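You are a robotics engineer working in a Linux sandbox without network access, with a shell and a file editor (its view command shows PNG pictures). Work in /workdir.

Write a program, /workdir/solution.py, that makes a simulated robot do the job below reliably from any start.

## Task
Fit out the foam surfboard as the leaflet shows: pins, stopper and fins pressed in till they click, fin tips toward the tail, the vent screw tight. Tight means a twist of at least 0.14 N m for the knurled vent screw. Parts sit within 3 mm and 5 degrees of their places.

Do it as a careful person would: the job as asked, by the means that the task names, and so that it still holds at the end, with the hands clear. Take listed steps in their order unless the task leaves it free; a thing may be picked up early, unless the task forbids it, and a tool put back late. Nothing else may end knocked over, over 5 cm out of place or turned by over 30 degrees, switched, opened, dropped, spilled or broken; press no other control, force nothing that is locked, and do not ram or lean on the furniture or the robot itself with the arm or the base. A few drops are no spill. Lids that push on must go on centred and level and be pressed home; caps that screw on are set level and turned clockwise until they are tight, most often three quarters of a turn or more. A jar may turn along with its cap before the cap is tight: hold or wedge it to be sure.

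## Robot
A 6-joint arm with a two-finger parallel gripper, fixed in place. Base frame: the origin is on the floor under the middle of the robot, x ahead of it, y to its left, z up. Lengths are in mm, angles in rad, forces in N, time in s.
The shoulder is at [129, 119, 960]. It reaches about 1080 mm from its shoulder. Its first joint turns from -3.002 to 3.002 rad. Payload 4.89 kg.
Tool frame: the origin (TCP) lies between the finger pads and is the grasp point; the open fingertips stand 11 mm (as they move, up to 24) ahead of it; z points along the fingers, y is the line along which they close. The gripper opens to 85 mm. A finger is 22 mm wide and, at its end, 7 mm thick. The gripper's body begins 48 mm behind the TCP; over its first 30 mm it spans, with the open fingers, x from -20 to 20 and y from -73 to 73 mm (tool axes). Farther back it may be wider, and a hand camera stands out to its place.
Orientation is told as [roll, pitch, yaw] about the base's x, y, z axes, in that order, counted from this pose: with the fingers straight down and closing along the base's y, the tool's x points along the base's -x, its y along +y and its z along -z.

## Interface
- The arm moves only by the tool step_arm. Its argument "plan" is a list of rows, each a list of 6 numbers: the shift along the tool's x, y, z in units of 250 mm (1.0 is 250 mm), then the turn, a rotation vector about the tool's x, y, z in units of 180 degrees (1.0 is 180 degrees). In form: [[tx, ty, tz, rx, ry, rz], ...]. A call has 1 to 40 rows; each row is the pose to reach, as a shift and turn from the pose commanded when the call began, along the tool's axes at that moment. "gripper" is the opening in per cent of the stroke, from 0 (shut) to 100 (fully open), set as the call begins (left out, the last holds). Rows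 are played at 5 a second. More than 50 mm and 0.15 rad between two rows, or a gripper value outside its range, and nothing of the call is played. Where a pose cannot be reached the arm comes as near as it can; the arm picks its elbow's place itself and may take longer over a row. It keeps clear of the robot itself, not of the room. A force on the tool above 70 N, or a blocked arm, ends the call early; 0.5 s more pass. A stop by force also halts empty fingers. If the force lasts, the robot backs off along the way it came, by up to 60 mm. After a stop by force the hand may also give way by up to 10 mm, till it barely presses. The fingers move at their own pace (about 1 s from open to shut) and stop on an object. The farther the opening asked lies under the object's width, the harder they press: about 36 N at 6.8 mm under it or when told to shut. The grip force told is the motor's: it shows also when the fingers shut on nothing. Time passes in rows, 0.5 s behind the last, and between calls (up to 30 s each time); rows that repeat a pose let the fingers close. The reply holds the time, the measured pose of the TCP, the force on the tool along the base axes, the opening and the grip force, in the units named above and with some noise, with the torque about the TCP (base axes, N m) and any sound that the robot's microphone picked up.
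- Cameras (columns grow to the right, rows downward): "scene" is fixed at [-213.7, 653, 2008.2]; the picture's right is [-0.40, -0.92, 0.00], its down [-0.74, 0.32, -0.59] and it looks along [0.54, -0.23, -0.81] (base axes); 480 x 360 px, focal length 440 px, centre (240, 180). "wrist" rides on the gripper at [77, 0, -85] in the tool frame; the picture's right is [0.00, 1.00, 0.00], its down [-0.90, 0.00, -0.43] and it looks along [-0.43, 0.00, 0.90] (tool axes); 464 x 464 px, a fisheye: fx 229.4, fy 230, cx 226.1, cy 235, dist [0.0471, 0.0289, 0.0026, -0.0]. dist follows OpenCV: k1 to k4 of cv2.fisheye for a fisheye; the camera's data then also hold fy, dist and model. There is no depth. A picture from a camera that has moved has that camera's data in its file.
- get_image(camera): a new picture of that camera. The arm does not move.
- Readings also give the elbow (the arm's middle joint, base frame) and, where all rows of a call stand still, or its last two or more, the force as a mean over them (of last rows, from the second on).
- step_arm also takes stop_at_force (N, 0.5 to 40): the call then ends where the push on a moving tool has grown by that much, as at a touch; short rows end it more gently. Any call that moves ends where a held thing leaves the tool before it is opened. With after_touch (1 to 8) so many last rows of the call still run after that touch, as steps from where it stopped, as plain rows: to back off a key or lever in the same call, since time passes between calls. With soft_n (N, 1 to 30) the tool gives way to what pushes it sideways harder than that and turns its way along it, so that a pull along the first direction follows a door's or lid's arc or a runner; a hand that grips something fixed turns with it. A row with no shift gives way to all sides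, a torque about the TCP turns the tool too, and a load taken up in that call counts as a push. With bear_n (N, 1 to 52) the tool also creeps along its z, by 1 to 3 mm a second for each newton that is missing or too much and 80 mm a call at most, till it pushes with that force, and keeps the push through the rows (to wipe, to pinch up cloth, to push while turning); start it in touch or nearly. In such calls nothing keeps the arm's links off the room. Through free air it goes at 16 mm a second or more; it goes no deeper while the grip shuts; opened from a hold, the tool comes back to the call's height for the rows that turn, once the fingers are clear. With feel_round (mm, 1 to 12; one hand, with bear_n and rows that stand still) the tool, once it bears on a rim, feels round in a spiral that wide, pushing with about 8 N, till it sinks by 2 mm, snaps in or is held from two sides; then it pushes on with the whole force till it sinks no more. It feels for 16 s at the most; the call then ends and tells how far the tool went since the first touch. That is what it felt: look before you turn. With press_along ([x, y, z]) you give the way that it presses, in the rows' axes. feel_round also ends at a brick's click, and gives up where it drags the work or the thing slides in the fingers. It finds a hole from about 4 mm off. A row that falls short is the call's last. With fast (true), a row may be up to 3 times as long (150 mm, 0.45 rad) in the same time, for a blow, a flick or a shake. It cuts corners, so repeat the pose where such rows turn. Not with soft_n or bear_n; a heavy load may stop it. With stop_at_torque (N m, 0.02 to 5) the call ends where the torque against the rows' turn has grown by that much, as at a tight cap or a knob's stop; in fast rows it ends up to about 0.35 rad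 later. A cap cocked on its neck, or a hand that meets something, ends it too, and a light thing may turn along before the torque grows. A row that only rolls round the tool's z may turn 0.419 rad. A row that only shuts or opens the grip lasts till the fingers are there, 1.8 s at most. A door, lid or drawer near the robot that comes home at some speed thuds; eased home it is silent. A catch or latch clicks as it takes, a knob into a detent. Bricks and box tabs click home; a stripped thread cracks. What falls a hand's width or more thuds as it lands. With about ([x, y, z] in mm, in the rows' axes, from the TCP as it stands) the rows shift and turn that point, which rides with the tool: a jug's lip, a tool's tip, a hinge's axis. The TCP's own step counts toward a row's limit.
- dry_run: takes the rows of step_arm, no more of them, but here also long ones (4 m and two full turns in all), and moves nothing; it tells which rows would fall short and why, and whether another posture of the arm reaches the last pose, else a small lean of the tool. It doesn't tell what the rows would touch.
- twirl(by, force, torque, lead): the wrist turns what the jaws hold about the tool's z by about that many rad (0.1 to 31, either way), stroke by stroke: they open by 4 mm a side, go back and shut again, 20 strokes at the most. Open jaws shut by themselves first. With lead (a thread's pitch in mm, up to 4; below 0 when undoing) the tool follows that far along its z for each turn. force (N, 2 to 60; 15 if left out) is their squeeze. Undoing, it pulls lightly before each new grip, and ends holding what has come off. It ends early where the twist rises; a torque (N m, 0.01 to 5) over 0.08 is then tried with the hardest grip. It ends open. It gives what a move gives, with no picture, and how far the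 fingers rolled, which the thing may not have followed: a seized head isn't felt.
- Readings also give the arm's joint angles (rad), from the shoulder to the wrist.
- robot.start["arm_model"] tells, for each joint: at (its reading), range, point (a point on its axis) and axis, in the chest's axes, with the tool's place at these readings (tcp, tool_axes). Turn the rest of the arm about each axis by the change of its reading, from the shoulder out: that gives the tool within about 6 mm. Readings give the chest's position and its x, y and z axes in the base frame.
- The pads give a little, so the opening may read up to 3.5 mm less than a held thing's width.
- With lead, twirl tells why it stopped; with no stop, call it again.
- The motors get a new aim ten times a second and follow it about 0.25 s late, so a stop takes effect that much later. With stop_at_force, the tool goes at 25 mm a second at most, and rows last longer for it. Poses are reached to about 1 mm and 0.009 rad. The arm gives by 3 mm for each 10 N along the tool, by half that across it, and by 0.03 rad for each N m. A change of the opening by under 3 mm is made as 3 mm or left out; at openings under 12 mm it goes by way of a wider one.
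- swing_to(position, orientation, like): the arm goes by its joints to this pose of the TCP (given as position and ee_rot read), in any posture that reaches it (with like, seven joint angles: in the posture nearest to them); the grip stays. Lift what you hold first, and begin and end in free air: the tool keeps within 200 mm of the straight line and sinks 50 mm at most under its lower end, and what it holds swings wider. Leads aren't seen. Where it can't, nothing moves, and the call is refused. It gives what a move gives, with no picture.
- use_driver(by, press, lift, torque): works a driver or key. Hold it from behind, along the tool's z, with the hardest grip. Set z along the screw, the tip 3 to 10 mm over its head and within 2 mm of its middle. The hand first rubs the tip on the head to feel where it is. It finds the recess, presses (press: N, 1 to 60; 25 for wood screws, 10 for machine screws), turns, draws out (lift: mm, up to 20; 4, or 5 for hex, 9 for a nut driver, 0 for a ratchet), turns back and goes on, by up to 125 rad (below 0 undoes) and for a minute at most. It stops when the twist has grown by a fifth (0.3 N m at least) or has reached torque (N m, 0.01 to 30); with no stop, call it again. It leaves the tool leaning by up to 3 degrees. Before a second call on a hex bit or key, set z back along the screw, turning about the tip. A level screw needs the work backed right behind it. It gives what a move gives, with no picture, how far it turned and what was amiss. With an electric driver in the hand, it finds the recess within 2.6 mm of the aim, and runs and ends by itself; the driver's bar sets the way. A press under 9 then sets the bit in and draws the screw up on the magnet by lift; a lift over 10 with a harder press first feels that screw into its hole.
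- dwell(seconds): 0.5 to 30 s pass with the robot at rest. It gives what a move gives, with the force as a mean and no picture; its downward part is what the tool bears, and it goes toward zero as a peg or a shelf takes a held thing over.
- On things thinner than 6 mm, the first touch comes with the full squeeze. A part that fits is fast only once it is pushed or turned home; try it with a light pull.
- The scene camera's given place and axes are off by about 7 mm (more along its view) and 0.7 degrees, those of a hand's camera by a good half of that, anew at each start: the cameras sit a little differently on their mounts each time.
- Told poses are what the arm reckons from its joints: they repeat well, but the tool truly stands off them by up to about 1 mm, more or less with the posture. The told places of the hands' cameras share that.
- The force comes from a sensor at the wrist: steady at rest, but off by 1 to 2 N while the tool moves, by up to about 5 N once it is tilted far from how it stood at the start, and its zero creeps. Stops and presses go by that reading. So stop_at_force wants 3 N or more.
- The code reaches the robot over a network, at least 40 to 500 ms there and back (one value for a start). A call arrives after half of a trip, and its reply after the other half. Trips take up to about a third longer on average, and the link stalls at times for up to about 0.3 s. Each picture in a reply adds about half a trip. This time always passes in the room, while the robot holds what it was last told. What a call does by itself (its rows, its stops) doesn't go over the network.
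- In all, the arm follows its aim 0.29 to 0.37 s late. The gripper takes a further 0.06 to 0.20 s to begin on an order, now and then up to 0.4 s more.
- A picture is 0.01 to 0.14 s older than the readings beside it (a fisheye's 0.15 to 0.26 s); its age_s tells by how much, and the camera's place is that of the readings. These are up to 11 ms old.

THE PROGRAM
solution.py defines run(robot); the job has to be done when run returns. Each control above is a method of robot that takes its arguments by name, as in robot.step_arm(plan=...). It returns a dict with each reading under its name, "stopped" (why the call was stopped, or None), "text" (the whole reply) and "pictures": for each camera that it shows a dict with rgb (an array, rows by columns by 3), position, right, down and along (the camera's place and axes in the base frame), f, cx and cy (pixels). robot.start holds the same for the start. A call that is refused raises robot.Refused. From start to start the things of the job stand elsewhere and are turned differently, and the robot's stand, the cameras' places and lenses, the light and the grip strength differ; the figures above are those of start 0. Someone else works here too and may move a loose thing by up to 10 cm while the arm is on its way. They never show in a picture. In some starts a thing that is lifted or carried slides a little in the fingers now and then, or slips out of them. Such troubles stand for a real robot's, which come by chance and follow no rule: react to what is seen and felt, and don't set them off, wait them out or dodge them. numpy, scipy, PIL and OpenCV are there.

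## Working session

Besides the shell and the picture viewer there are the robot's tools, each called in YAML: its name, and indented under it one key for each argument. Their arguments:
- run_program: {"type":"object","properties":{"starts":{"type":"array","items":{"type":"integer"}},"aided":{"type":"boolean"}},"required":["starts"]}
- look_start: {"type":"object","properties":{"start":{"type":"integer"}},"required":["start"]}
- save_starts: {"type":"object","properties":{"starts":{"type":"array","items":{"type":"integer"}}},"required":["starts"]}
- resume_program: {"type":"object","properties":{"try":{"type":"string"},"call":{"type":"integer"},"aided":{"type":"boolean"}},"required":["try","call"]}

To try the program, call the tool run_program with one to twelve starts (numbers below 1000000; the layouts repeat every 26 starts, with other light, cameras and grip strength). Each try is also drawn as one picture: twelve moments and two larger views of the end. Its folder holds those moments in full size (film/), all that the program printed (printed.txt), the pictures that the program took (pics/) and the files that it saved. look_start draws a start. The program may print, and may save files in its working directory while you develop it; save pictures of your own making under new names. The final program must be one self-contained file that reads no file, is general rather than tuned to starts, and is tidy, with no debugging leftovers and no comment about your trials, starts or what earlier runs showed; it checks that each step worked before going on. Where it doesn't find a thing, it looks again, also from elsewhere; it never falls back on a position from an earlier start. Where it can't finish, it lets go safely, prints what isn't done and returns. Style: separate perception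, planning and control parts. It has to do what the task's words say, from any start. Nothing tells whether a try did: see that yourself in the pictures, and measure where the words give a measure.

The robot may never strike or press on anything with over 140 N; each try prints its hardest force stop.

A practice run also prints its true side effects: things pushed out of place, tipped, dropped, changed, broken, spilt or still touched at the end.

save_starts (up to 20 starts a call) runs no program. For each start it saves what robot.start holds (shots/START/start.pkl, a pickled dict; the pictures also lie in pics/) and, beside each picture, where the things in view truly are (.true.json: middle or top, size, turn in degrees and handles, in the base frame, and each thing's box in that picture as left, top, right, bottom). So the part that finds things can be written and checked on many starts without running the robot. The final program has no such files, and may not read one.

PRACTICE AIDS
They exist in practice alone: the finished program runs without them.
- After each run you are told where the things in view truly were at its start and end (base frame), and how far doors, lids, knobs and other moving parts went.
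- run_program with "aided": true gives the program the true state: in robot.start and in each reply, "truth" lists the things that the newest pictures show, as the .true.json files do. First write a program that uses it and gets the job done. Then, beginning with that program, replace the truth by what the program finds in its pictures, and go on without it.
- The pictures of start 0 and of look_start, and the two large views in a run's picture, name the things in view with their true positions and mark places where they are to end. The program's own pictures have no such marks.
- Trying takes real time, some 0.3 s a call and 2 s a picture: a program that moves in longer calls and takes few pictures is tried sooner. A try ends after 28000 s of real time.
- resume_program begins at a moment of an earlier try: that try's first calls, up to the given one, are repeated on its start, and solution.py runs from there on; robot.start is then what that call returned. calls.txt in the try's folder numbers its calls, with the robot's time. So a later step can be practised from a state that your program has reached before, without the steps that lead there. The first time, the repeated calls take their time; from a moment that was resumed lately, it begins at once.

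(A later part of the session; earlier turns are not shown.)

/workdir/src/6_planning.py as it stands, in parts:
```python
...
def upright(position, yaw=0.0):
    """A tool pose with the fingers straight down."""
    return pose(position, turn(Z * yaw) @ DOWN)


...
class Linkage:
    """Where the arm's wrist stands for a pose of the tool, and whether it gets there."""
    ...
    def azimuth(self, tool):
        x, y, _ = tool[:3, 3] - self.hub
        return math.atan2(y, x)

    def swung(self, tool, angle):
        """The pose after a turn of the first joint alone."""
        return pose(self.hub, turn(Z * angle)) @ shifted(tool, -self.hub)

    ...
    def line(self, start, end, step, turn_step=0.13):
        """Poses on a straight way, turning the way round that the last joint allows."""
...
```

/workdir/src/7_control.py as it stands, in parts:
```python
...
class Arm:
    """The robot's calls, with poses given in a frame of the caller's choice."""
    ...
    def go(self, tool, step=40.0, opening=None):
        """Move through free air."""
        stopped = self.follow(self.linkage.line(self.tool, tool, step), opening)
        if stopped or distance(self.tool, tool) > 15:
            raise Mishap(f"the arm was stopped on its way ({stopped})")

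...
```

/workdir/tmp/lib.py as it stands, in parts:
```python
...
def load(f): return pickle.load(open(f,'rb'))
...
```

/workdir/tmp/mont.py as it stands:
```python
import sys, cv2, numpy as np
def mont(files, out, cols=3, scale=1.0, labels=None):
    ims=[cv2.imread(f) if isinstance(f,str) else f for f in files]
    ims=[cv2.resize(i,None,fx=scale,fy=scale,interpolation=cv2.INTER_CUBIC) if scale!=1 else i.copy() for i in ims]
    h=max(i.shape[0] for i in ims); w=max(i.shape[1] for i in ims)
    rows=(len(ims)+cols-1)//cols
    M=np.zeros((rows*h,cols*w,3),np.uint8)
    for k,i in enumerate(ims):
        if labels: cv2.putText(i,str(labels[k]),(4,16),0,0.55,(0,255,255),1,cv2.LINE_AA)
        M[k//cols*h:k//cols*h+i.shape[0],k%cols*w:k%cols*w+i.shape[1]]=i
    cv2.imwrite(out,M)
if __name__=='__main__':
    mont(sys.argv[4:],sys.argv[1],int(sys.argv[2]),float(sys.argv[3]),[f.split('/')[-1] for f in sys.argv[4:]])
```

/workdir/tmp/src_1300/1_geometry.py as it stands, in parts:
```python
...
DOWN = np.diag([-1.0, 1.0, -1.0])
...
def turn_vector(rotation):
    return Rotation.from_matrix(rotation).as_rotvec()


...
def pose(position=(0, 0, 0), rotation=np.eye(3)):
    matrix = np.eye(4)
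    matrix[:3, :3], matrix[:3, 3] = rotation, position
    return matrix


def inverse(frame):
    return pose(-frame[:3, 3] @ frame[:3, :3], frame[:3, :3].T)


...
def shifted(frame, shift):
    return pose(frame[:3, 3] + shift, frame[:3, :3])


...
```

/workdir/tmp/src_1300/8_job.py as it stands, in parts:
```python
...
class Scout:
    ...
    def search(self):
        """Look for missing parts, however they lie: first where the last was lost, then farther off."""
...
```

```bash
cd /workdir; cat src/8_job.py; cat dev/log.py dev/t1.py
```

```text
# =============================================================================
# The job
# =============================================================================

class Unfinished(Exception):
    """The job cannot be carried on."""


class Scout:
    """Takes the camera to where things can be seen, and keeps the planner's picture of them true."""

    STRETCHES = [(60, -310), (60, 310), (60, 0), (330, 0), (60, 540), (60, -540), (330, 330)]

    def __init__(self, hand, kinds):
        self.hand, self.arm, self.planner = hand, hand.arm, hand.planner
        self.kinds = kinds  # one entry for each part that the job needs
        self.lost = None    # the part that went missing last

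    def view_from(self, tool):
        """A view from a given pose. A long way there goes round the robot, since a straight one may meet its body."""
        arm, linkage = self.arm, self.arm.linkage
        angle = wrap(linkage.azimuth(tool) - linkage.azimuth(arm.tool))
        legs = math.ceil(abs(angle) / 0.65)
        for _ in range(legs - 1):
            arm.go(linkage.swung(arm.tool, angle / legs))
        arm.go(linkage.drawn_in(tool))
        return arm.look()

    # ---- finding the board --------------------------------------------------

    def lookouts(self):
        """Views from on high along arcs round the robot, beginning on the side where the arm stands."""
        linkage = self.arm.linkage
        for radius, azimuths in ((520, (linkage.azimuth(self.arm.tool), 0, 0.6, -0.6)),
                                 (640, (-0.9, -0.3, 0.3, 0.9)), (520, (1.3, 0.6, 0, -0.6, -1.3))):
            for azimuth in azimuths:
                yield self.view_from(linkage.swung(upright(linkage.hub + (radius, 0, 170)), azimuth))

    def find_board(self):
        arm = self.arm
        for view in self.lookouts():
            board = spot_board(view, np.arange(view.eye[2] - 620, view.eye[2] - 160, 12.0))
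            if board is None:
                continue
            over = board @ upright((90, 0, 210))
            arm.go(shifted(arm.tool, Z * max(0, over[2, 3] - arm.tool[2, 3])))
            board = spot_board(self.view_from(over), board[2, 3] + np.arange(-48, 49, 8.0))
            if board is not None and self.measure_board(board):
                return
        raise Unfinished("the board was not found")

    def measure_board(self, guess):
        """Look at the deck from several sides, and take up the board's frame if it fits."""
        arm = self.arm
        arm.change_frame(guess)
        views = [self.view_from(aimed(*stand)) for stand in (
            ((150, 0, 0), 130, 0, (0, 0, 0)),
            ((150, 110, 0), 70, 0, (0, 0, 0)),
            ((60, 30, 0), 110, 1.5, (0.3, 0, 0)),
            ((70, 0, 0), 110, 0, (0, -0.45, 0)),
            ((50, -20, 0), 70, 0, (0, 0, 0)),
            ((60, -30, 0), 110, -1.5, (-0.3, 0, 0)),
            ((150, -100, 0), 70, 0, (0, 0, 0)),
            ((110, 0, 0), 120, 0, (0, 0.35, 0)))]
        fit = calibrate(views)
        arm.go(arm.linkage.drawn_in(upright((60, 0, 200))))
        if fit is None:
            arm.change_frame(inverse(arm.frame))
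            return False
        arm.camera.white = deck_white(views)
        arm.camera.mount = fit[1]
        arm.change_frame(fit[0])
        return True

    # ---- finding the parts --------------------------------------------------

    def scan(self, x, y):
        """Four views of the stretch of bench or deck round a spot."""
        views = [self.hand.peek(np.array([x + dx, y + dy, 285.0]))
                 for dx, dy in ((0, -80), (0, 80), (-130, 80), (-130, -80))]
        low, high = np.array([x - 190, y - 170, -100]), (min(x + 150, 420), y + 170, 60)
        return ColourVolume(views, low, high, 4, self.planner.solids(), self.planner.floors)

    def missing(self):
        return Counter(self.kinds) - Counter(part.kind for part in self.planner.parts)

    def survey(self):
        """Find all the parts; they are laid out upright on both sides of the board."""
        parts = self.planner.parts
        volumes = [self.scan(*spot) for spot in self.STRETCHES[:2]]
        for kind, count in self.missing().items():
            parts += find_parts(volumes, kind, kind.rests[:1], parts, count)[:count]
        self.search()
        self.planner.learn_bench()

    def forget(self, part):
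        self.planner.parts.remove(part)
        self.lost = part

    def search(self):
        """Look for missing parts, however they lie: first where the last was lost, then farther off."""
        parts = self.planner.parts
        near = np.clip(self.lost.position[:2], (60, -540), (330, 540)) if self.lost else (60, 280)
        for spot in [near] + sorted(self.STRETCHES, key=lambda spot: math.dist(spot, near)):
            if not self.missing():
                return
            volume = self.scan(*spot)
            for kind, count in self.missing().items():
                rests = kind.rests if self.lost else kind.rests[:1]
                for part in find_parts([volume], kind, rests, parts, count)[:count + 2]:
                    if self.missing()[kind]:
                        part.home = self.lost.home if self.lost else None
                        parts.append(part)
                        try:
                            self.examine(part)
                        except Lost:
                            parts.remove(part)
        if self.missing():
            raise Unfinished("not found: " + ", ".join(kind.name for kind in self.missing()))

    def close_views(self, part):
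        """Two views of a part, one from each side."""
        aside = 95 if part.kind.form == "fin" else 70
        eyes = [part.middle + (-45, side * aside, 165) for side in (-1, 1)]
        return [self.hand.peek(eye) for eye in sorted(eyes, key=lambda eye: math.dist(eye, self.arm.tool[:3, 3]))]

    def examine(self, part):
        """Measure a part's pose afresh. Gives the views that show it."""
        views = self.close_views(part)
        others = self.planner.solids(skip=part)
        fit = fit_resting(part, views, others)
        if not fit.good or fit.quality < 0.8 and not plausible(Part(part.kind, fit.pose), others, self.planner.floors):
            raise Lost(f"the {part.kind.name} is not where it was")
        part.pose = fit.pose
        return views

    def sits_right(self, part):
        """Whether the pictures show a part in the pose that it was put in."""
        slack = np.array([0.3, 0.3, 3, 1, 1, 1]) * slack_of(part.kind, 1, 0.01, 0.01)
        fit = fit_part(part, self.close_views(part), slack, self.planner.solids(skip=part))
        off = np.abs(place(fit.pose, part.kind.corners) - place(part.pose, part.kind.corners)).max()
        return fit.quality > 0.45 and off < (4 if part.kind is PIN else 2.8)


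class Fitter:
    """Carries out the leaflet's steps in their order, and checks each of them."""

    def __init__(self, robot):
        self.seats = leaflet()
        arm = Arm(robot)
        self.planner = Planner(arm.linkage)
        self.hand = Hand(arm, self.planner)
        self.scout = Scout(self.hand, [seat.kind for seat in self.seats])

    def choose(self, seat):
        """The part to use next: one that has strayed comes first, one that is hemmed in last."""
        def rank(part):
            laid_out = part.stands and part.position[2] < -20
            hemmed_in = laid_out and self.planner.fitting_move(part, seat) is None
            return laid_out, hemmed_in, distance(part.pose, seat.pose)

        fitted = [other.part for other in self.seats]
        spare = sorted((part for part in self.planner.parts if part.kind is seat.kind and part not in fitted), key=rank)
        return next((part for part in spare[:-1] if self.planner.next_move(part, seat)), spare[-1])

    def advance(self, seat, part):
        """Bring a part one move nearer to being fast in its seat."""
        hand, kind = self.hand, part.kind
        views = self.scout.examine(part)
        move = self.planner.next_move(part, seat)
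        if move is None:
            raise Unfinished(f"the {kind.name} lies where the fingers cannot take it")
        if move.manner == "slide":
            hand.slide(part, move.grasp, move.goal)
            return
        hand.take(part, move.grasp, views)
        if move.manner == "drag":
            hand.drag(move.goal)
        elif move.manner == "lay":
            hand.lay(move.goal)
        elif move.manner == "stick":
            hand.stick(move.goal)
        else:
            if kind is BOX or not seat.holds(part):
                hand.bring(move.goal)
            hand.fasten(move.goal)
        hand.let_go()
        if move.manner == "lay":
            part.pose = settled(kind, part.pose, 0)
        elif move.manner == "fit":
            if not self.scout.sits_right(part):
                raise Mishap(f"the {kind.name} does not sit right")
            seat.part = part

    def fill(self, seat):
        """Fit a part to a seat, starting afresh from what is seen after each mishap."""
        for _ in range(14):
            part = None
            try:
                self.scout.search()
                part = self.choose(seat)
                self.advance(seat, part)
            except Mishap as mishap:
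                print(f"{seat.name}: {mishap}")
                self.hand.make_safe()
                if isinstance(mishap, Lost) and part is not None:
                    self.scout.forget(part)
            if seat.part is not None:
                return
        raise Unfinished(f"the {seat.name} could not be fitted")

    def work(self):
        self.scout.find_board()
        self.scout.survey()
        for seat in self.seats:
            self.fill(seat)
        self.hand.peek(np.array([0, 0, 320.0]))


def run(robot):
    fitter = Fitter(robot)
    try:
        fitter.work()
    except (Unfinished, Mishap, robot.Refused) as trouble:
        print(f"Stopped: {trouble}")
        if fitter.hand.load is not None:
            with suppress(robot.Refused):
                fitter.hand.make_safe()
    left = [seat.name for seat in fitter.seats if seat.part is None]
    print("Not done: " + ", ".join(left) if left else "The board is fitted out.")

# ---- dev harness ----
import pickle, sys, time, traceback
LOG=[]; _f=open('log.txt','w')
def L(*a): print(*a,file=_f,flush=True)
_look=Arm.look
def look(self):
    v=_look(self); r=self.robot
    caller=' < '.join(f.name for f in traceback.extract_stack()[-2:-6:-1])
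    LOG.append(dict(n=len(LOG),tag=caller,frame=self.frame.copy(),tool=v.tool,opening=v.opening,mount=self.camera.mount.copy(),white=self.camera.white.copy(),truth=TRUTH[0],clock=self.reply['clock']))
    L('look',len(LOG)-1,caller); return v
Arm.look=look
TRUTH=[None]
class Spy:
    def __init__(s,r): s.r=r; s.start=r.start; s.Refused=r.Refused; s.n=0
    def __getattr__(s,name):
        def call(**k):
            rep=getattr(s.r,name)(**k); s.n+=1
            if 'truth' in rep: TRUTH[0]=rep['truth']
            if name not in('get_image',) and not (name=='dwell' and 'heard' not in rep['text']):
                keys=('clock','position','ee_rot','wrist_force','torque','gripper_width','grasp_force','joint','elbow','chest','stops so far')
                ex=' | '.join(l for l in rep['text'].split('\n') if not l.startswith(keys))
                A=ARM[0]; p=place(inverse(A.frame),np.array(rep.get('position',(0,0,0)))) if A else 0
                L(' #%d'%s.n,name,len(k.get('plan',[])),{a:(round(b,1) if isinstance(b,float) else b) for a,b in k.items() if a not in('plan','press_along')} or '','t',rep.get('clock'),'p',np.round(p,1),'F',rep.get('wrist_force'),'T',rep.get('torque'),'w',rep.get('gripper_width'),ex.replace("the commanded pose now lies on the row's line, as far along as the tool got",'')[:400])
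            return rep
        return call
ARM=[None]
_ai=Arm.__init__
def _init(self,robot): _ai(self,robot); ARM[0]=self
Arm.__init__=_init
def dump(): pickle.dump(LOG,open('views.pkl','wb'))

KIND={'fin box':(BOX,-4),'push pin':(PIN,-3.5),'knurled vent screw':(VENT,1),'leash stopper':(STOPPER,0),'side fin':(SIDE_FIN,42.5),'centre fin':(CENTRE_FIN,47.5)}
def true_of(part):
    out=[]
    for x in TRUTH[0] or []:
        if x['name'] in KIND and KIND[x['name']][0] is part.kind:
            k,dz=KIND[x['name']]; T=inverse(ARM[0].frame)@pose(x['centre'],turn(Z*math.radians(x['yaw']+90)))@pose((10.5 if k.form=='fin' else 0,0,-dz))
            out.append((distance(T,part.pose),(T[:3,3]-part.position).round(1).tolist(),x['tilt']))
    return min(out)[1:] if out else None
def delta(a,b):
    d=inverse(a)@b; return '%s %s'%(d[:3,3].round(1).tolist(),np.degrees(turn_vector(d[:3,:3])).round(1).tolist())
def wrapm(cls,name,after=None,before=None):
    f=getattr(cls,name)
    def g(self,*a,**k):
        if before: L('>',name,before(self,*a))
        try: r=f(self,*a,**k)
        except Exception as e: L('!!',name,repr(e)); raise
        if after: L('=',name,after(self,*a))
        return r
    setattr(cls,name,g)
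FITS=[]; REST=[None]
_fp=fit_part
def fit_part(part,*a,**k):
    r=_fp(part,*a,**k); FITS.append((replace(part),r)); del FITS[:-3]; return r
_fr=fit_resting
def fit_resting(*a,**k):
    REST[0]=_fr(*a,**k); return REST[0]
def ps(p): return '%s %s h%.1f lean%.1f true-est %s'%(p.kind.name,p.position.round(1).tolist(),math.degrees(heading(p.pose)),math.degrees(lean(p.pose)),true_of(p))
def tl(T): return '%s yaw%.0f'%(np.degrees(turn_vector(swing(-Z,T[:3,2]))[:2]).round().tolist(),math.degrees(tool_yaw(T)))
wrapm(Fitter,'fill',before=lambda s,seat:seat.name)
wrapm(Scout,'examine',after=lambda s,p:'q%.2f '%REST[0].quality+ps(p))
wrapm(Hand,'take',after=lambda s,p,m,v:ps(p))
_nm=Planner.next_move
def next_move(s,p,seat):
    t=time.time(); m=_nm(s,p,seat)
    if m: L('> move %s tilt %s -> %s at %s w%.0f %s %.0fs'%(m.manner,tl(m.grasp.tool),tl(m.goal@m.grasp.hold),m.goal[:3,3].round().tolist(),m.grasp.width,'loose'*m.grasp.loose+' run_in'*(m.grasp.run_in>0),time.time()-t))
    else: pickle.dump(([(q.kind.name,q.pose,q.home) for q in s.parts],s.parts.index(p),seat.name,s.linkage.__dict__,s.bench,[f.corners for f in s.floors],[f.corners for f in s.unseen]),open('none_%d.pkl'%len(LOG),'wb'))
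    return m
Planner.next_move=next_move
def _h(s):
    (h,f),(_,l)=FITS[-2:]; return 'firm q%.2f %s | loose q%.2f %s | true-prior %s'%(f.quality,delta(h.pose,f.pose),l.quality,delta(h.pose,l.pose),true_of(h))
wrapm(Hand,'check_hold',after=_h)
wrapm(Hand,'touch_down',after=lambda s,g,o=0*Y:'%s depth %.1f true %s'%(np.round(o,1).tolist(),s.depth_in(g),true_of(Part(s.load.kind,s.held_pose))))
wrapm(Scout,'scan',before=lambda s,x,y:'%.0f %.0f %s'%(x,y,[k.name for k in s.missing()]))
wrapm(Scout,'sits_right',after=lambda s,p:'q%.2f %s true %s'%(FITS[-1][1].quality,delta(p.pose,FITS[-1][1].pose),true_of(p)))
_run=run
def run(robot):
    try: _run(Spy(robot))
    finally: dump()
```

```bash
cd /workdir; ls runs/061_start430 runs/061_start430/*; cat tmp/lib.py | head -60; ls shots | head -100 | tr '\n' ' '
```

```text
runs/061_start430/calls.txt
runs/061_start430/film.png
runs/061_start430/log.txt
runs/061_start430/printed.txt
runs/061_start430/solution.py
runs/061_start430/views.pkl

runs/061_start430:
calls.txt
film
film.png
log.txt
pics
printed.txt
solution.py
views.pkl

runs/061_start430/film:
00_0s.png
01_0s.png
02_0s.png
03_0s.png
04_0s.png
05_0s.png
06_1s.png
07_1s.png
08_1s.png
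09_1s.png
10_1s.png
11_1s.png

runs/061_start430/pics:
000_scene.json
000_scene.png
000_wrist.json
000_wrist.png
import glob, pickle, json, os, sys, time
from mont import mont
for f in sorted(glob.glob(os.environ.get('SRC','/workdir/src')+'/[0-9]_*.py')): exec(compile(open(f).read(),f,'exec'))
def load(f): return pickle.load(open(f,'rb'))
def true_board(T):
    f=[x for x in T if x['name']=='centre fin'][0]; yaw=math.radians(f['yaw']+90); B=turn(Z*yaw)
    return pose(np.array([*f['centre'][:2],830])-B@[130,380,0],B)
def bgr(v,g=1.0): return np.ascontiguousarray((255*(v.rgb[...,::-1]/255)**g).astype(np.uint8))
def views_of(run):
    d=run if os.path.isdir(run) else '/workdir/runs/'+run
    M=load(d+'/views.pkl'); F=sorted(glob.glob(d+'/pics/*_wrist.png'),key=lambda f:int(os.path.basename(f).split('_')[0]))[1:]
    F=F[len(F)-len(M):]; V=[]
    for m,f in zip(M,F):
        p={k:(np.array(x) if isinstance(x,list) else x) for k,x in json.load(open(f[:-3]+'json')).items()}; p['rgb']=cv2.imread(f)[...,::-1]
        cam=Camera(p); cam.mount=m['mount']; cam.white=m['white']
        v=View(cam,p,m['frame'],m['tool'],m['opening']); v.meta=m; V.append(v)
    return V
KIND={'fin box':(BOX,-4),'push pin':(PIN,-3.5),'knurled vent screw':(VENT,1),'leash stopper':(STOPPER,0),'side fin':(SIDE_FIN,42.5),'centre fin':(CENTRE_FIN,47.5)}
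def true_parts(v,truth=None):
    out=[]
    for x in truth or v.meta['truth']:
        if x['name'] not in KIND: continue
        k,dz=KIND[x['name']]; T=pose(x['centre'],turn(Z*math.radians(x['yaw']+90)))@pose((10.5 if k.form=='fin' else 0,0,-dz))
        p=Part(k,inverse(v.meta['frame'])@T); p.tilt=x['tilt']; out.append(p)
    return out
RUNS=['013_start0','013_start2','013_start14']+['014_start%d'%i for i in (1,5,6,11,17,22,45)]
def all_true(V):
    P=[]
    for v in V[-24:]:
        for p in true_parts(v):
            if not any(distance(p.pose,q.pose)<10 for q in P): P.append(p)
    return P
def rewhite(V):
    c=[v for v in V if 'measure_board' in v.meta['tag']][-8:]; w=deck_white(c)
    for v in V: v.camera.white=w
    return V
def overlay(v,parts,k=2,g=0.8,others=(),crop=None):
    im=cv2.resize(bgr(v,g),None,fx=k,fy=k,interpolation=cv2.INTER_CUBIC); U=[]
    for p in parts:
        P,_=visible_outline(p,v,others); U+=list(v.project(place(p.pose,p.kind.corners))*k)
        for uv in (v.project(P)+.5)*k-.5: cv2.circle(im,(int(round(uv[0])),int(round(uv[1]))),0 if k<3 else 1,(0,255,0) if p.kind.colour not in('green','teal') else (255,0,255),-1)
    if crop:
        c=(np.min(U,0)+np.max(U,0))/2; im=cv2.getRectSubPix(im,(crop,crop),(float(round(c[0])),float(round(c[1]))))
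    return im
def true_world(i):
    s=load('/workdir/shots/%d/start.pkl'%i); T={}
    for f in glob.glob('/workdir/shots/%d/pics/*.true.json'%i):
        t=json.load(open(f)); t=t['things'] if isinstance(t,dict) else t
        for x in t: T[(x['name'],*x['centre'])]=x
    T=list(T.values()); B=true_board(T)
    class v: meta=dict(frame=B)
    P=[p for p in true_parts(v,T) if p.kind is BOX]
    P+=[Part(PIN,pose((u,w,-62))) for u in (-50,0,50) for w in (-265,-325)]+[Part(VENT,pose((105,-265,-62))),Part(STOPPER,pose((105,-325,-62)))]
    P+=[Part(SIDE_FIN,pose((140,w,-67))) for w in (260,320)]+[Part(CENTRE_FIN,pose((140,380,-67)))]
    for p in P: p.home=None if p.kind is BOX else p.pose.copy()
    lk=Linkage(s['arm_model'],np.array(s['chest position'])); lk.hub=place(inverse(B),lk.hub)
    pl=Planner(lk); pl.parts=P; pl.learn_bench(); return pl
def tilt_of(T): return (np.degrees(Rotation.from_matrix(T[:3,:3]@DOWN).as_euler('xyz'))).round().astype(int)
0 1 10 11 12 13 14 15 16 17 18 19 2 20 209 21 22 23 24 25 3 300 301 302 303 304 305 306 307 308 309 310 311 312 313 314 315 316 317 318 319 320 321 322 323 324 325 326 327 328 329 330 331 332 333 334 335 336 337 338 339 340 341 342 343 344 345 346 347 348 349 350 351 352 353 354 355 356 357 358 359 360 361 362 363 364 365 366 367 368 369 370 371 372 373 374 375 376 377 378 
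```

save_starts:
  starts: [430]

```text
shots/430: start.pkl, pics/000_scene.true.json, pics/000_wrist.true.json
```

View /workdir/runs/061_start430/film.png

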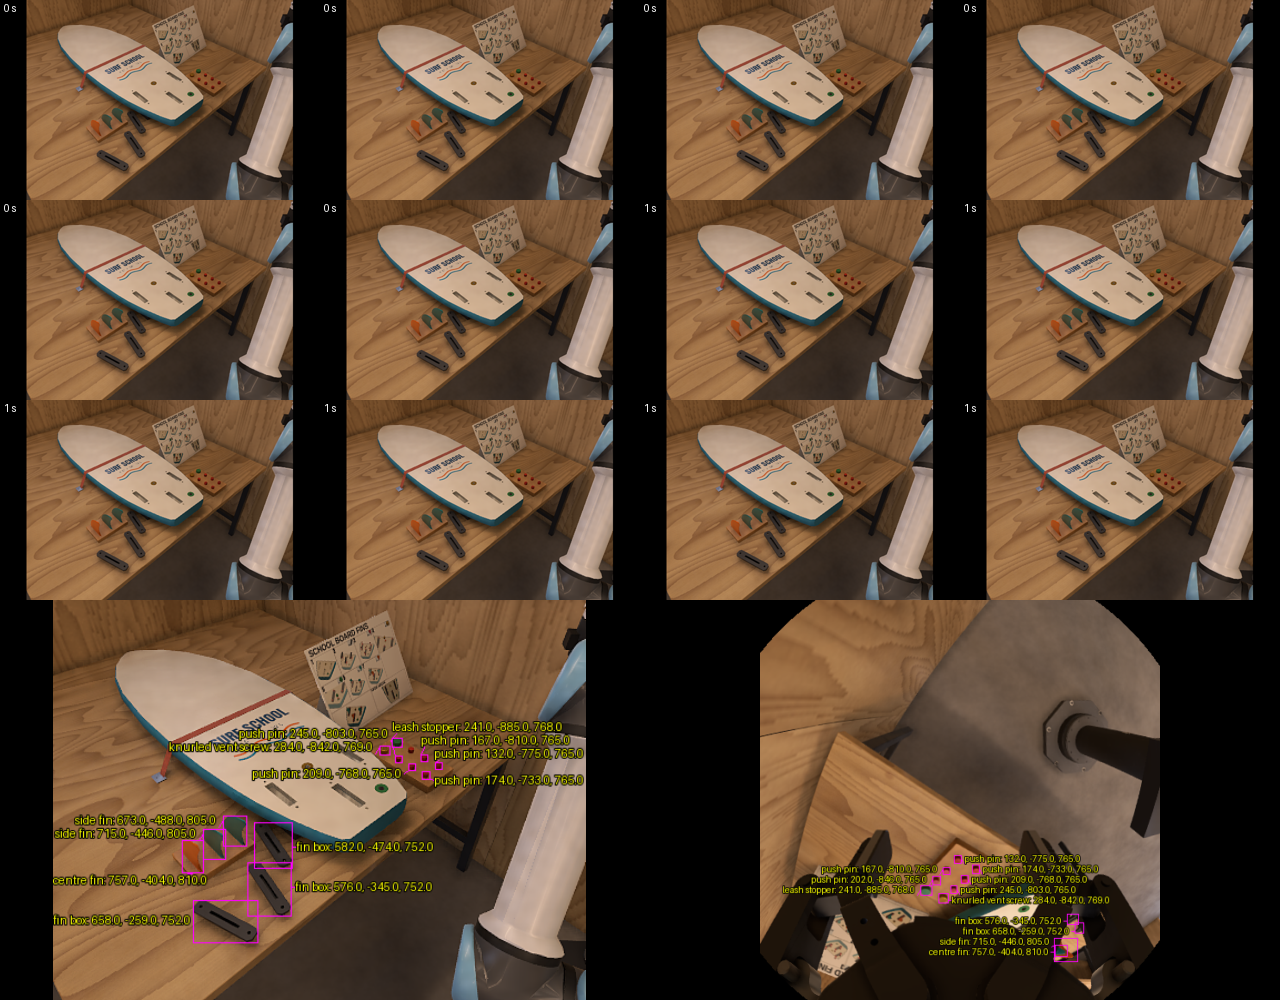

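```bash
cd /workdir; cat > tmp/s430.py <<'E'
from lib import *
np.set_printoptions(precision=2,suppress=True,linewidth=160)
for i in sorted(int(x) for x in os.listdir('/workdir/shots')):
    s=load('/workdir/shots/%d/start.pkl'%i)
    lk=Linkage(s['arm_model'],np.array(s['chest position']))
    T=pose(s['position'],Rotation.from_euler('xyz',s['ee_rot']).as_matrix()@DOWN)
    az=lk.azimuth(T)
    if i<26 or i==430 or abs(az)>1.2: print(i,i%26,np.array(s['position']),np.array(s['ee_rot']),'hub',lk.hub,'az %.2f r %.0f'%(az,np.hypot(*(T[:2,3]-lk.hub[:2]))),np.array(s['joint angles']))
E
cd tmp; python s430.py
```

```text
0 0 [ 571.7 -142.8 1135.3] [0. 0. 0.] hub [ 60.2   0.  959.9] az -0.27 r 531 [-0.53  0.05  0.    1.54  1.59  1.57 -0.53]
1 1 [ 489.4   54.8 1124.9] [0. 0. 0.] hub [ 59.9   0.  959.9] az 0.13 r 433 [-0.19 -0.19  0.    1.79  1.6   1.57 -0.19]
2 2 [ 458.8 -120.8 1097.2] [-0. -0. -0.] hub [ 60.2   0.  960. ] az -0.29 r 417 [-0.62 -0.23  0.    1.89  1.66  1.57 -0.62]
3 3 [ 554.5  276.2 1108.9] [0. 0. 0.] hub [ 60.1   0.  960. ] az 0.51 r 566 [0.27 0.14 0.   1.51 1.65 1.57 0.27]
4 4 [ 553.  -290.9 1102.7] [0. 0. 0.] hub [ 59.9   0.  960.2] az -0.53 r 573 [-0.77  0.16  0.    1.5   1.66  1.57 -0.77]
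5 5 [ 535.5  320.6 1065.3] [ 0. -0.  0.] hub [ 60.1  -0.1 960. ] az 0.59 r 573 [0.36 0.17 0.   1.58 1.76 1.57 0.36]
6 6 [ 557.3  -66.7 1070.1] [ 0. -0.  0.] hub [ 60.1   0.1 960. ] az -0.13 r 502 [-0.41 -0.01  0.    1.76  1.76  1.57 -0.41]
7 7 [ 236.8  499.  1078.1] [-0.  0.  0.] hub [ 60.   -0.1 960.2] az 1.23 r 529 [0.97 0.06 0.   1.67 1.73 1.57 0.97]
8 8 [ 284.2  473.9 1054.9] [0. 0. 0.] hub [ 59.9   0.  960. ] az 1.13 r 524 [0.87 0.06 0.   1.74 1.8  1.57 0.87]
9 9 [ 341.9  400.6 1033.9] [0. 0. 0.] hub [ 60.    0.1 959.9] az 0.96 r 490 [ 0.68 -0.01  0.    1.87  1.85  1.57  0.68]
10 10 [ 613.5  -31.4 1107.5] [0. 0. 0.] hub [ 59.9  -0.1 959.8] az -0.06 r 554 [-0.3   0.11  0.    1.54  1.66  1.57 -0.3 ]
11 11 [ 595.5  195.8 1122.3] [0. 0. 0.] hub [ 59.9  -0.1 959.9] az 0.35 r 570 [0.11 0.15 0.   1.46 1.61 1.57 0.11]
12 12 [ 455.8  290.1 1121.1] [ 0. -0.  0.] hub [ 60.   0. 960.] az 0.63 r 491 [ 0.35 -0.05  0.    1.67  1.63  1.57  0.35]
13 13 [ 412.6  402.3 1117. ] [0. 0. 0.] hub [ 60.1   0.  959.9] az 0.85 r 535 [0.6  0.06 0.   1.57 1.64 1.57 0.6 ]
14 14 [ 536.1 -306.2 1121.2] [0. 0. 0.] hub [ 60.1   0.1 960. ] az -0.57 r 566 [-0.81  0.14  0.    1.48  1.62  1.57 -0.81]
15 15 [ 633.4   41.5 1079.1] [0. 0. 0.] hub [ 60.2  -0.1 960. ] az 0.07 r 575 [-0.16  0.17  0.    1.55  1.72  1.57 -0.16]
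16 16 [ 436.3  397.3 1045.1] [0. 0. 0.] hub [ 60.2   0.  960.2] az 0.81 r 547 [0.56 0.12 0.   1.7  1.81 1.57 0.56]
17 17 [ 312.4 -470.7 1118.4] [-0.  0. -0.] hub [ 60.    0.1 960. ] az -1.08 r 534 [-1.33  0.06  0.    1.57  1.64  1.57 -1.33]
18 18 [ 263.7  399.2 1047.6] [0. 0. 0.] hub [ 59.9   0.2 959.9] az 1.10 r 448 [ 0.79 -0.13  0.    1.93  1.81  1.57  0.79]
19 19 [ 417.3 -402.  1103.2] [0. 0. 0.] hub [ 60.   -0.1 960.2] az -0.84 r 538 [-1.1   0.07  0.    1.6   1.67  1.57 -1.1 ]
20 20 [ 431.2  353.9 1088.9] [ 0. -0.  0.] hub [ 60.2   0.  959.9] az 0.76 r 513 [0.5  0.01 0.   1.7  1.71 1.57 0.5 ]
21 21 [ 527.8  341.4 1054.5] [0. 0. 0.] hub [ 59.9   0.1 960.1] az 0.63 r 579 [0.4  0.19 0.   1.59 1.78 1.57 0.4 ]
22 22 [ 326.6  498.3 1055.5] [0. 0. 0.] hub [ 60.    0.  959.8] az 1.08 r 565 [0.84 0.15 0.   1.63 1.78 1.57 0.84]
23 23 [ 526.   165.  1087.1] [0. 0. 0.] hub [ 60.1  -0.2 960. ] az 0.34 r 494 [ 0.07 -0.03  0.    1.74  1.71  1.57  0.07]
24 24 [ 358.9  349.8 1097.4] [0. 0. 0.] hub [ 60.   0. 960.] az 0.86 r 460 [ 0.57 -0.12  0.    1.8   1.68  1.57  0.57]
25 25 [ 347.8  385.7 1053.9] [-0. -0.  0.] hub [ 60.1   0.1 960.2] az 0.93 r 481 [ 0.65 -0.04  0.    1.84  1.8   1.57  0.65]
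209 1 [ 160.4  401.3 1115.8] [ 0.  0. -0.] hub [ 60.   -0.1 960. ] az 1.33 r 414 [ 1.   -0.24  0.    1.85  1.61  1.57  1.  ]
315 3 [ 156.8  427.8 1033.2] [0. 0. 0.] hub [ 60.1   0.1 959.9] az 1.35 r 438 [ 1.04 -0.14  0.    1.98  1.84  1.57  1.04]
321 9 [ 105.2  430.  1034.1] [0. 0. 0.] hub [ 60.3  -0.1 959.8] az 1.47 r 432 [ 1.15 -0.16  0.    2.    1.84  1.57  1.15]
326 14 [  60.4 -442.9 1113.3] [-0.  0.  0.] hub [ 60.   -0.1 960.1] az -1.57 r 443 [-1.88 -0.16  0.    1.8   1.63  1.57 -1.88]
328 16 [ 246.4  544.  1070.1] [0. 0. 0.] hub [ 60.1  -0.1 959.9] az 1.24 r 575 [1.   0.17 0.   1.57 1.74 1.57 1.  ]
360 22 [ 242.6  583.  1074.7] [0. 0. 0.] hub [ 59.8   0.  960. ] az 1.27 r 611 [1.04 0.26 0.   1.45 1.71 1.57 1.04]
362 24 [ 205.   441.2 1095.3] [0. 0. 0.] hub [ 60.2   0.  960. ] az 1.25 r 464 [ 0.96 -0.11  0.    1.79  1.69  1.57  0.96]
363 25 [ 184.   489.8 1086. ] [-0.  0.  0.] hub [ 59.8  -0.1 960.1] az 1.32 r 505 [1.06 0.   0.   1.72 1.71 1.57 1.05]
377 13 [ 191.1  479.6 1131.8] [0. 0. 0.] hub [ 60.    0.  959.9] az 1.30 r 497 [ 1.03 -0.03  0.    1.63  1.6   1.57  1.03]
430 14 [-136.3 -763.9 1057.5] [0. 0. 0.] hub [ 60.1   0.1 960.1] az -1.82 r 789 [-1.99  0.74  0.    0.77  1.51  1.57 -1.99]
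```

```bash
cd /workdir; cat mk.sh; cat > tmp/dry430.py <<'E'

def run(robot):
    arm=Arm(robot); lk=arm.linkage
    def dry(name,tools):
        T=arm.tool
        plan=[[*(s[:3,3]/250).tolist(),*(turn_vector(s[:3,:3])/math.pi).tolist()] for s in (inverse(T)@t for t in tools)]
        r=robot.dry_run(plan=plan); print(name,'::',r['text'][:500].replace('\n',' | '))
    T=arm.tool; az=lk.azimuth(T)
    goal=lk.swung(upright(lk.hub+(520,0,170)),az)
    dry('asis',lk.line(T,goal,40))
    dry('shift',lk.line(T,pose(goal[:3,3],T[:3,:3]),40))
    dry('roll',lk.line(T,pose(T[:3,3],goal[:3,:3]),40))
    dry('up',lk.line(T,shifted(T,Z*70),40))
    dry('swing',[lk.swung(T,a) for a in np.arange(1,20)*0.05])
    dry('swing-',[lk.swung(T,-a) for a in np.arange(1,10)*0.05])
    print(robot.start['arm_model'])
E
./mk.sh tmp/dry430.py
```

```text
#!/bin/bash
# mk.sh [extra files]: solution.py = src/* + extras
cd /workdir; cat src/[0-9]_*.py "$@" > solution.py; python3 -c "import ast;ast.parse(open('solution.py').read())" && wc -l solution.py
1988 solution.py
```

run_program:
  starts: [430]

```text
start 430: the program ran to its end; ended at 1 s after 6 calls; force stops 0; side effects: none; picture: runs/063_start430/film.png
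truly, at the start (base frame, mm): fin box middle [582.0, -474.0, 752.0], turned -147.0 degrees; fin box middle [576.0, -345.0, 752.0], turned -145.0 degrees; fin box middle [658.0, -259.0, 752.0], turned -117.0 degrees; push pin middle [174.0, -733.0, 765.0], turned -135.0 degrees; push pin middle [132.0, -775.0, 765.0], turned -135.0 degrees; push pin middle [209.0, -768.0, 765.0], turned -135.0 degrees; push pin middle [167.0, -810.0, 765.0], turned -135.0 degrees; push pin middle [245.0, -803.0, 765.0], turned -135.0 degrees; push pin middle [202.0, -846.0, 765.0], turned -135.0 degrees; knurled vent screw middle [284.0, -842.0, 769.0], turned -135.0 degrees; leash stopper middle [241.0, -885.0, 768.0], turned -135.0 degrees; centre fin middle [757.0, -404.0, 810.0], turned -135.0 degrees; side fin middle [715.0, -446.0, 805.0], turned -135.0 degrees; side fin middle [673.0, -488.0, 805.0], turned -135.0 degrees
truly, at the end (base frame, mm): fin box middle [582.0, -474.0, 752.0], turned -147.0 degrees; fin box middle [576.0, -345.0, 752.0], turned -145.0 degrees; fin box middle [658.0, -259.0, 752.0], turned -117.0 degrees; push pin middle [174.0, -733.0, 765.0], turned -135.0 degrees; push pin middle [132.0, -775.0, 765.0], turned -135.0 degrees; push pin middle [209.0, -768.0, 765.0], turned -135.0 degrees; push pin middle [167.0, -810.0, 765.0], turned -135.0 degrees; push pin middle [245.0, -803.0, 765.0], turned -135.0 degrees; push pin middle [202.0, -846.0, 765.0], turned -135.0 degrees; knurled vent screw middle [284.0, -842.0, 769.0], turned -135.0 degrees; leash stopper middle [241.0, -885.0, 768.0], turned -135.0 degrees; centre fin middle [757.0, -404.0, 810.0], turned -135.0 degrees; side fin middle [715.0, -446.0, 805.0], turned -135.0 degrees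; side fin middle [673.0, -488.0, 805.0], turned -135.0 degrees
asis :: would fall short: row 2, 3, 4, 5, 6, 7, 8, 9, 10, 11, 12, 13, 14, 15 (row 2: the arm would meet the robot's body; short by 14.0 mm and 0.087 rad; no clear posture reaches the last pose from here; it does with the tool turned by [0.07, 0.262, 0.0] rad about the base axes)
shift :: would fall short: row 1, 2, 3, 4, 5, 6, 7 (row 1: the arm would meet the robot's body; short by 17.0 mm and 0.0 rad; no clear posture reaches the last pose from here; it does with the tool turned by [0.0, 0.262, 0.0] rad about the base axes)
roll :: every row is in reach
up :: every row is in reach
swing :: every row is in reach
swing- :: would fall short: row 2, 3, 4, 5, 6, 7, 8, 9 (row 2: the arm would meet the robot's body; short by 37.0 mm and 0.052 rad; no clear posture reaches the last pose from here)
{'at': [-1.99334, 0.73775, 0.0, 0.76952, 1.50762, 1.5708, -1.99247], 'range': [[-2.96706, 2.96706], [-1.65806, 1.95477], [0.0, 0.0], [0.03491, 2.86234], [-1.15192, 4.76475], [-2.96706, 2.96706], [-3.05433, 3.05433]], 'point': [[60.0, 0.0, 0.0], [185.9, -56.6, 0.0], [185.9, -56.6, 0.0], [-50.8, -263.6, 314.5], [-211.2, -620.4, 339.5], [-95.4, -672.5, 339.5], [-136.4, -763.7, 239.5]], 'axis': [[0.0, 0.0, 1.0], [0.9121, -0.4101, 0.0], [0.0, 0.0, 0.0], [0.9121, -0.4101, 0.0], [-0.9121, 0.4101, 0.0], [0.4101, 0.9121, -0.0004], [-0.0002, -0.0004, -1.0]], 'slides': [False, False, False, False, False, False, False], 'tcp': [-136.5, -763.8, 97.5], 'tool_axes': [[-1.0, 0.0009, 0.0002], [0.0009, 1.0, -0.0004], [-0.0002, -0.0004, -1.0]]}
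```

```bash
cd /workdir; cat > tmp/dry430.py <<'E'

def run(robot):
    arm=Arm(robot); lk=arm.linkage
    import re
    def dry(tools):
        T=arm.tool
        plan=[[*(s[:3,3]/250).tolist(),*(turn_vector(s[:3,:3])/math.pi).tolist()] for s in (inverse(T)@t for t in tools)]
        return robot.dry_run(plan=plan)['text'].replace('\n',' | ')
    T=arm.tool; az=lk.azimuth(T)
    arm.go(lk.swung(T,-1.2-az)); 
    for sgn in (-1,1):
      for r in (350,450,550,650,750,850):
        arm.go(lk.swung(upright(lk.hub+(r,0,170)),lk.azimuth(arm.tool)))
        while abs(lk.azimuth(arm.tool)-sgn*1.0)>0.02: arm.go(lk.swung(arm.tool,np.clip(sgn*1.0-lk.azimuth(arm.tool),-.5,.5)))
        out=[]
        for h in (170,-20,-200):
            a0=lk.azimuth(arm.tool); T0=shifted(arm.tool,Z*(h-170))
            t=dry([T0]+[lk.swung(T0,sgn*a) for a in np.arange(1,30)*0.05])
            m=re.search(r'\(row (\d+): ([^;]*)',t)
            out.append('h%d: %s'%(h,'%.2f %s'%(a0+sgn*0.05*(int(m.group(1))-1),m.group(2)[-20:]) if m else 'free'))
        print(sgn,r,out)
E
./mk.sh tmp/dry430.py
```

```text
1993 solution.py
```

run_program:
  starts: [430]

```text
start 430: the program crashed; ended at 18 s after 23 calls; force stops 0; side effects: none; picture: runs/064_start430/film.png
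truly, at the start (base frame, mm): fin box middle [582.0, -474.0, 752.0], turned -147.0 degrees; fin box middle [576.0, -345.0, 752.0], turned -145.0 degrees; fin box middle [658.0, -259.0, 752.0], turned -117.0 degrees; push pin middle [174.0, -733.0, 765.0], turned -135.0 degrees; push pin middle [132.0, -775.0, 765.0], turned -135.0 degrees; push pin middle [209.0, -768.0, 765.0], turned -135.0 degrees; push pin middle [167.0, -810.0, 765.0], turned -135.0 degrees; push pin middle [245.0, -803.0, 765.0], turned -135.0 degrees; push pin middle [202.0, -846.0, 765.0], turned -135.0 degrees; knurled vent screw middle [284.0, -842.0, 769.0], turned -135.0 degrees; leash stopper middle [241.0, -885.0, 768.0], turned -135.0 degrees; centre fin middle [757.0, -404.0, 810.0], turned -135.0 degrees; side fin middle [715.0, -446.0, 805.0], turned -135.0 degrees; side fin middle [673.0, -488.0, 805.0], turned -135.0 degrees
truly, at the end (base frame, mm): fin box middle [582.0, -474.0, 752.0], turned -147.0 degrees; fin box middle [576.0, -345.0, 752.0], turned -145.0 degrees; fin box middle [658.0, -259.0, 752.0], turned -117.0 degrees; push pin middle [174.0, -733.0, 765.0], turned -135.0 degrees; push pin middle [132.0, -775.0, 765.0], turned -135.0 degrees; push pin middle [209.0, -768.0, 765.0], turned -135.0 degrees; push pin middle [167.0, -810.0, 765.0], turned -135.0 degrees; push pin middle [245.0, -803.0, 765.0], turned -135.0 degrees; push pin middle [202.0, -846.0, 765.0], turned -135.0 degrees; knurled vent screw middle [284.0, -842.0, 769.0], turned -135.0 degrees; leash stopper middle [241.0, -885.0, 768.0], turned -135.0 degrees; centre fin middle [757.0, -404.0, 810.0], turned -135.0 degrees; side fin middle [715.0, -446.0, 805.0], turned -135.0 degrees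; side fin middle [673.0, -488.0, 805.0], turned -135.0 degrees
-1 350 ["h170: -1.50 eet the robot's body", "h-20: -1.50 eet the robot's body", "h-200: -1.50 eet the robot's body"]
-1 450 ["h170: -1.65 eet the robot's body", "h-20: -1.70 eet the robot's body", "h-200: -1.65 eet the robot's body"]
-1 550 ["h170: -1.80 eet the robot's body", "h-20: -1.80 eet the robot's body", "h-200: -1.70 eet the robot's body"]
-1 650 ["h170: -1.70 eet the robot's body", "h-20: -1.75 eet the robot's body", "h-200: -1.85 eet the robot's body"]
-1 750 ["h170: -1.85 eet the robot's body", "h-20: -1.85 eet the robot's body", "h-200: -2.15 eet the robot's body"]
Traceback (most recent call last):
  File "solution.py", line 1985, in run
    arm.go(lk.swung(upright(lk.hub+(r,0,170)),lk.azimuth(arm.tool)))
    ~~~~~~^^^^^^^^^^^^^^^^^^^^^^^^^^^^^^^^^^^^^^^^^^^^^^^^^^^^^^^^^^
  File "solution.py", line 1449, in go
    raise Mishap(f"the arm was stopped on its way ({stopped})")
<run_path>.Mishap: the arm was stopped on its way (None)
```

```bash
cd /workdir; sed -i 's/for sgn in (-1,1):/for sgn in (1,):/; s/(350,450,550,650,750,850)/(350,450,550,650,750)/' tmp/dry430.py; ./mk.sh tmp/dry430.py
```

```text
1993 solution.py
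```

run_program:
  starts: [430]

```text
start 430: the program did not end by itself; ended at 43837 s after 42482 calls; force stops 0; side effects: none; picture: runs/065_start430/film.png
truly, at the start (base frame, mm): fin box middle [582.0, -474.0, 752.0], turned -147.0 degrees; fin box middle [576.0, -345.0, 752.0], turned -145.0 degrees; fin box middle [658.0, -259.0, 752.0], turned -117.0 degrees; push pin middle [174.0, -733.0, 765.0], turned -135.0 degrees; push pin middle [132.0, -775.0, 765.0], turned -135.0 degrees; push pin middle [209.0, -768.0, 765.0], turned -135.0 degrees; push pin middle [167.0, -810.0, 765.0], turned -135.0 degrees; push pin middle [245.0, -803.0, 765.0], turned -135.0 degrees; push pin middle [202.0, -846.0, 765.0], turned -135.0 degrees; knurled vent screw middle [284.0, -842.0, 769.0], turned -135.0 degrees; leash stopper middle [241.0, -885.0, 768.0], turned -135.0 degrees; centre fin middle [757.0, -404.0, 810.0], turned -135.0 degrees; side fin middle [715.0, -446.0, 805.0], turned -135.0 degrees; side fin middle [673.0, -488.0, 805.0], turned -135.0 degrees
truly, at the end (base frame, mm): fin box middle [582.0, -474.0, 752.0], turned -147.0 degrees; fin box middle [576.0, -345.0, 752.0], turned -145.0 degrees; fin box middle [658.0, -259.0, 752.0], turned -117.0 degrees; push pin middle [174.0, -733.0, 765.0], turned -135.0 degrees; push pin middle [132.0, -775.0, 765.0], turned -135.0 degrees; push pin middle [209.0, -768.0, 765.0], turned -135.0 degrees; push pin middle [167.0, -810.0, 765.0], turned -135.0 degrees; push pin middle [245.0, -803.0, 765.0], turned -135.0 degrees; knurled vent screw middle [284.0, -842.0, 769.0], turned -135.0 degrees; leash stopper middle [241.0, -885.0, 768.0], turned -135.0 degrees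; centre fin middle [757.0, -404.0, 810.0], turned -135.0 degrees; side fin middle [715.0, -446.0, 805.0], turned -135.0 degrees; side fin middle [673.0, -488.0, 805.0], turned -135.0 degrees
```

```bash
cd /workdir; cat runs/061_start439/printed.txt; grep -n "left the tool\|!!\|> scan" runs/061_start439/log.txt | cut -c1-260; cat runs/061_start441/printed.txt; grep -n "left the tool\|!!\|> scan" runs/061_start441/log.txt | cut -c1-260
```

```text
leash stopper: the part slipped out of the fingers
Stopped: not found: leash stopper
Not done: leash stopper, right fin, left fin, centre fin
26:> scan 60 -310 ['fin box', 'pin', 'vent screw', 'leash stopper', 'side fin', 'centre fin']
38:> scan 60 310 ['fin box', 'pin', 'vent screw', 'leash stopper', 'side fin', 'centre fin']
457: #456 step_arm 12  t 907.4 p [  56.8 -235.8   54.3] F [-0.1, -0.1, -0.4] T [0.04, -0.03, -0.01] w 0.0 stopped in row 5: the held thing left the tool; the commanded pose is now the measured one
461:> scan 60 -236 ['leash stopper']
477:!! examine Lost('the leash stopper is not where it was')
478:> scan 60 -310 ['leash stopper']
494:!! examine Lost('the leash stopper is not where it was')
495:> scan 60 0 ['leash stopper']
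507:> scan 60 -540 ['leash stopper']
516:> scan 330 0 ['leash stopper']
527:> scan 60 310 ['leash stopper']
538:> scan 330 330 ['leash stopper']
549:> scan 60 540 ['leash stopper']
559:!! fill Unfinished('not found: leash stopper')
centre fin box: the fin box was moved
right front pin: the part slipped out of the fingers
Stopped: the pin lies where the fingers cannot take it
Not done: right front pin, vent screw, leash stopper, right fin, left fin, centre fin
23:> scan 60 -310 ['fin box', 'pin', 'vent screw', 'leash stopper', 'side fin', 'centre fin']
33:> scan 60 310 ['fin box', 'pin', 'vent screw', 'leash stopper', 'side fin', 'centre fin']
55:!! take Lost('the fin box was moved')
59:> scan 60 294 ['fin box']
407: #410 step_arm 13  t 646.3 p [ 137.  -170.1   71.1] F [0.6, 0.2, -0.9] T [-0.03, 0.09, -0.01] w 0.0 heard: thud | stopped in row 10: the held thing left the tool; the commanded pose is now the measured one
411:> scan 137 -170 ['pin']
422:> scan 60 -310 ['pin']
443:!! fill Unfinished('the pin lies where the fingers cannot take it')
```

```bash
cd /workdir; ./mk.sh; cp -r src tmp/src_2220; du -sh runs/065_start430; df -h /workdir | tail -1; cat runs/065_start430/printed.txt | head; sed -n 1,8p runs/065_start430/calls.txt; ps aux --sort=-%cpu | head -5 | cut -c1-200
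```

```text
1972 solution.py
5.3M	runs/065_start430
/dev/vda        252G  7.0G   75G   9% /
1 3.4 s step_arm
2 7.2 s step_arm
3 9.0 s step_arm
4 11.0 s step_arm
5 12.8 s step_arm
6 14.7 s step_arm
7 15.9 s step_arm
8 16.9 s step_arm
USER       PID %CPU %MEM    VSZ   RSS TTY      STAT START   TIME COMMAND
root         1  0.3  0.3  66632 14160 ?        S<Ll 02:11   4:36 /process_api --firecracker-init --addr 0.0.0.0:2024 --max-ws-buffer-size 32768 --block-local-connections --log-vsock-port 5002 --contro
root      2126  0.3  0.0      0     0 ?        I    03:02   4:01 [kdamond.0]
root     12243  0.0  0.0      0     0 ?        I    13:52   0:05 [kworker/1:2-mm_percpu_wq]
```

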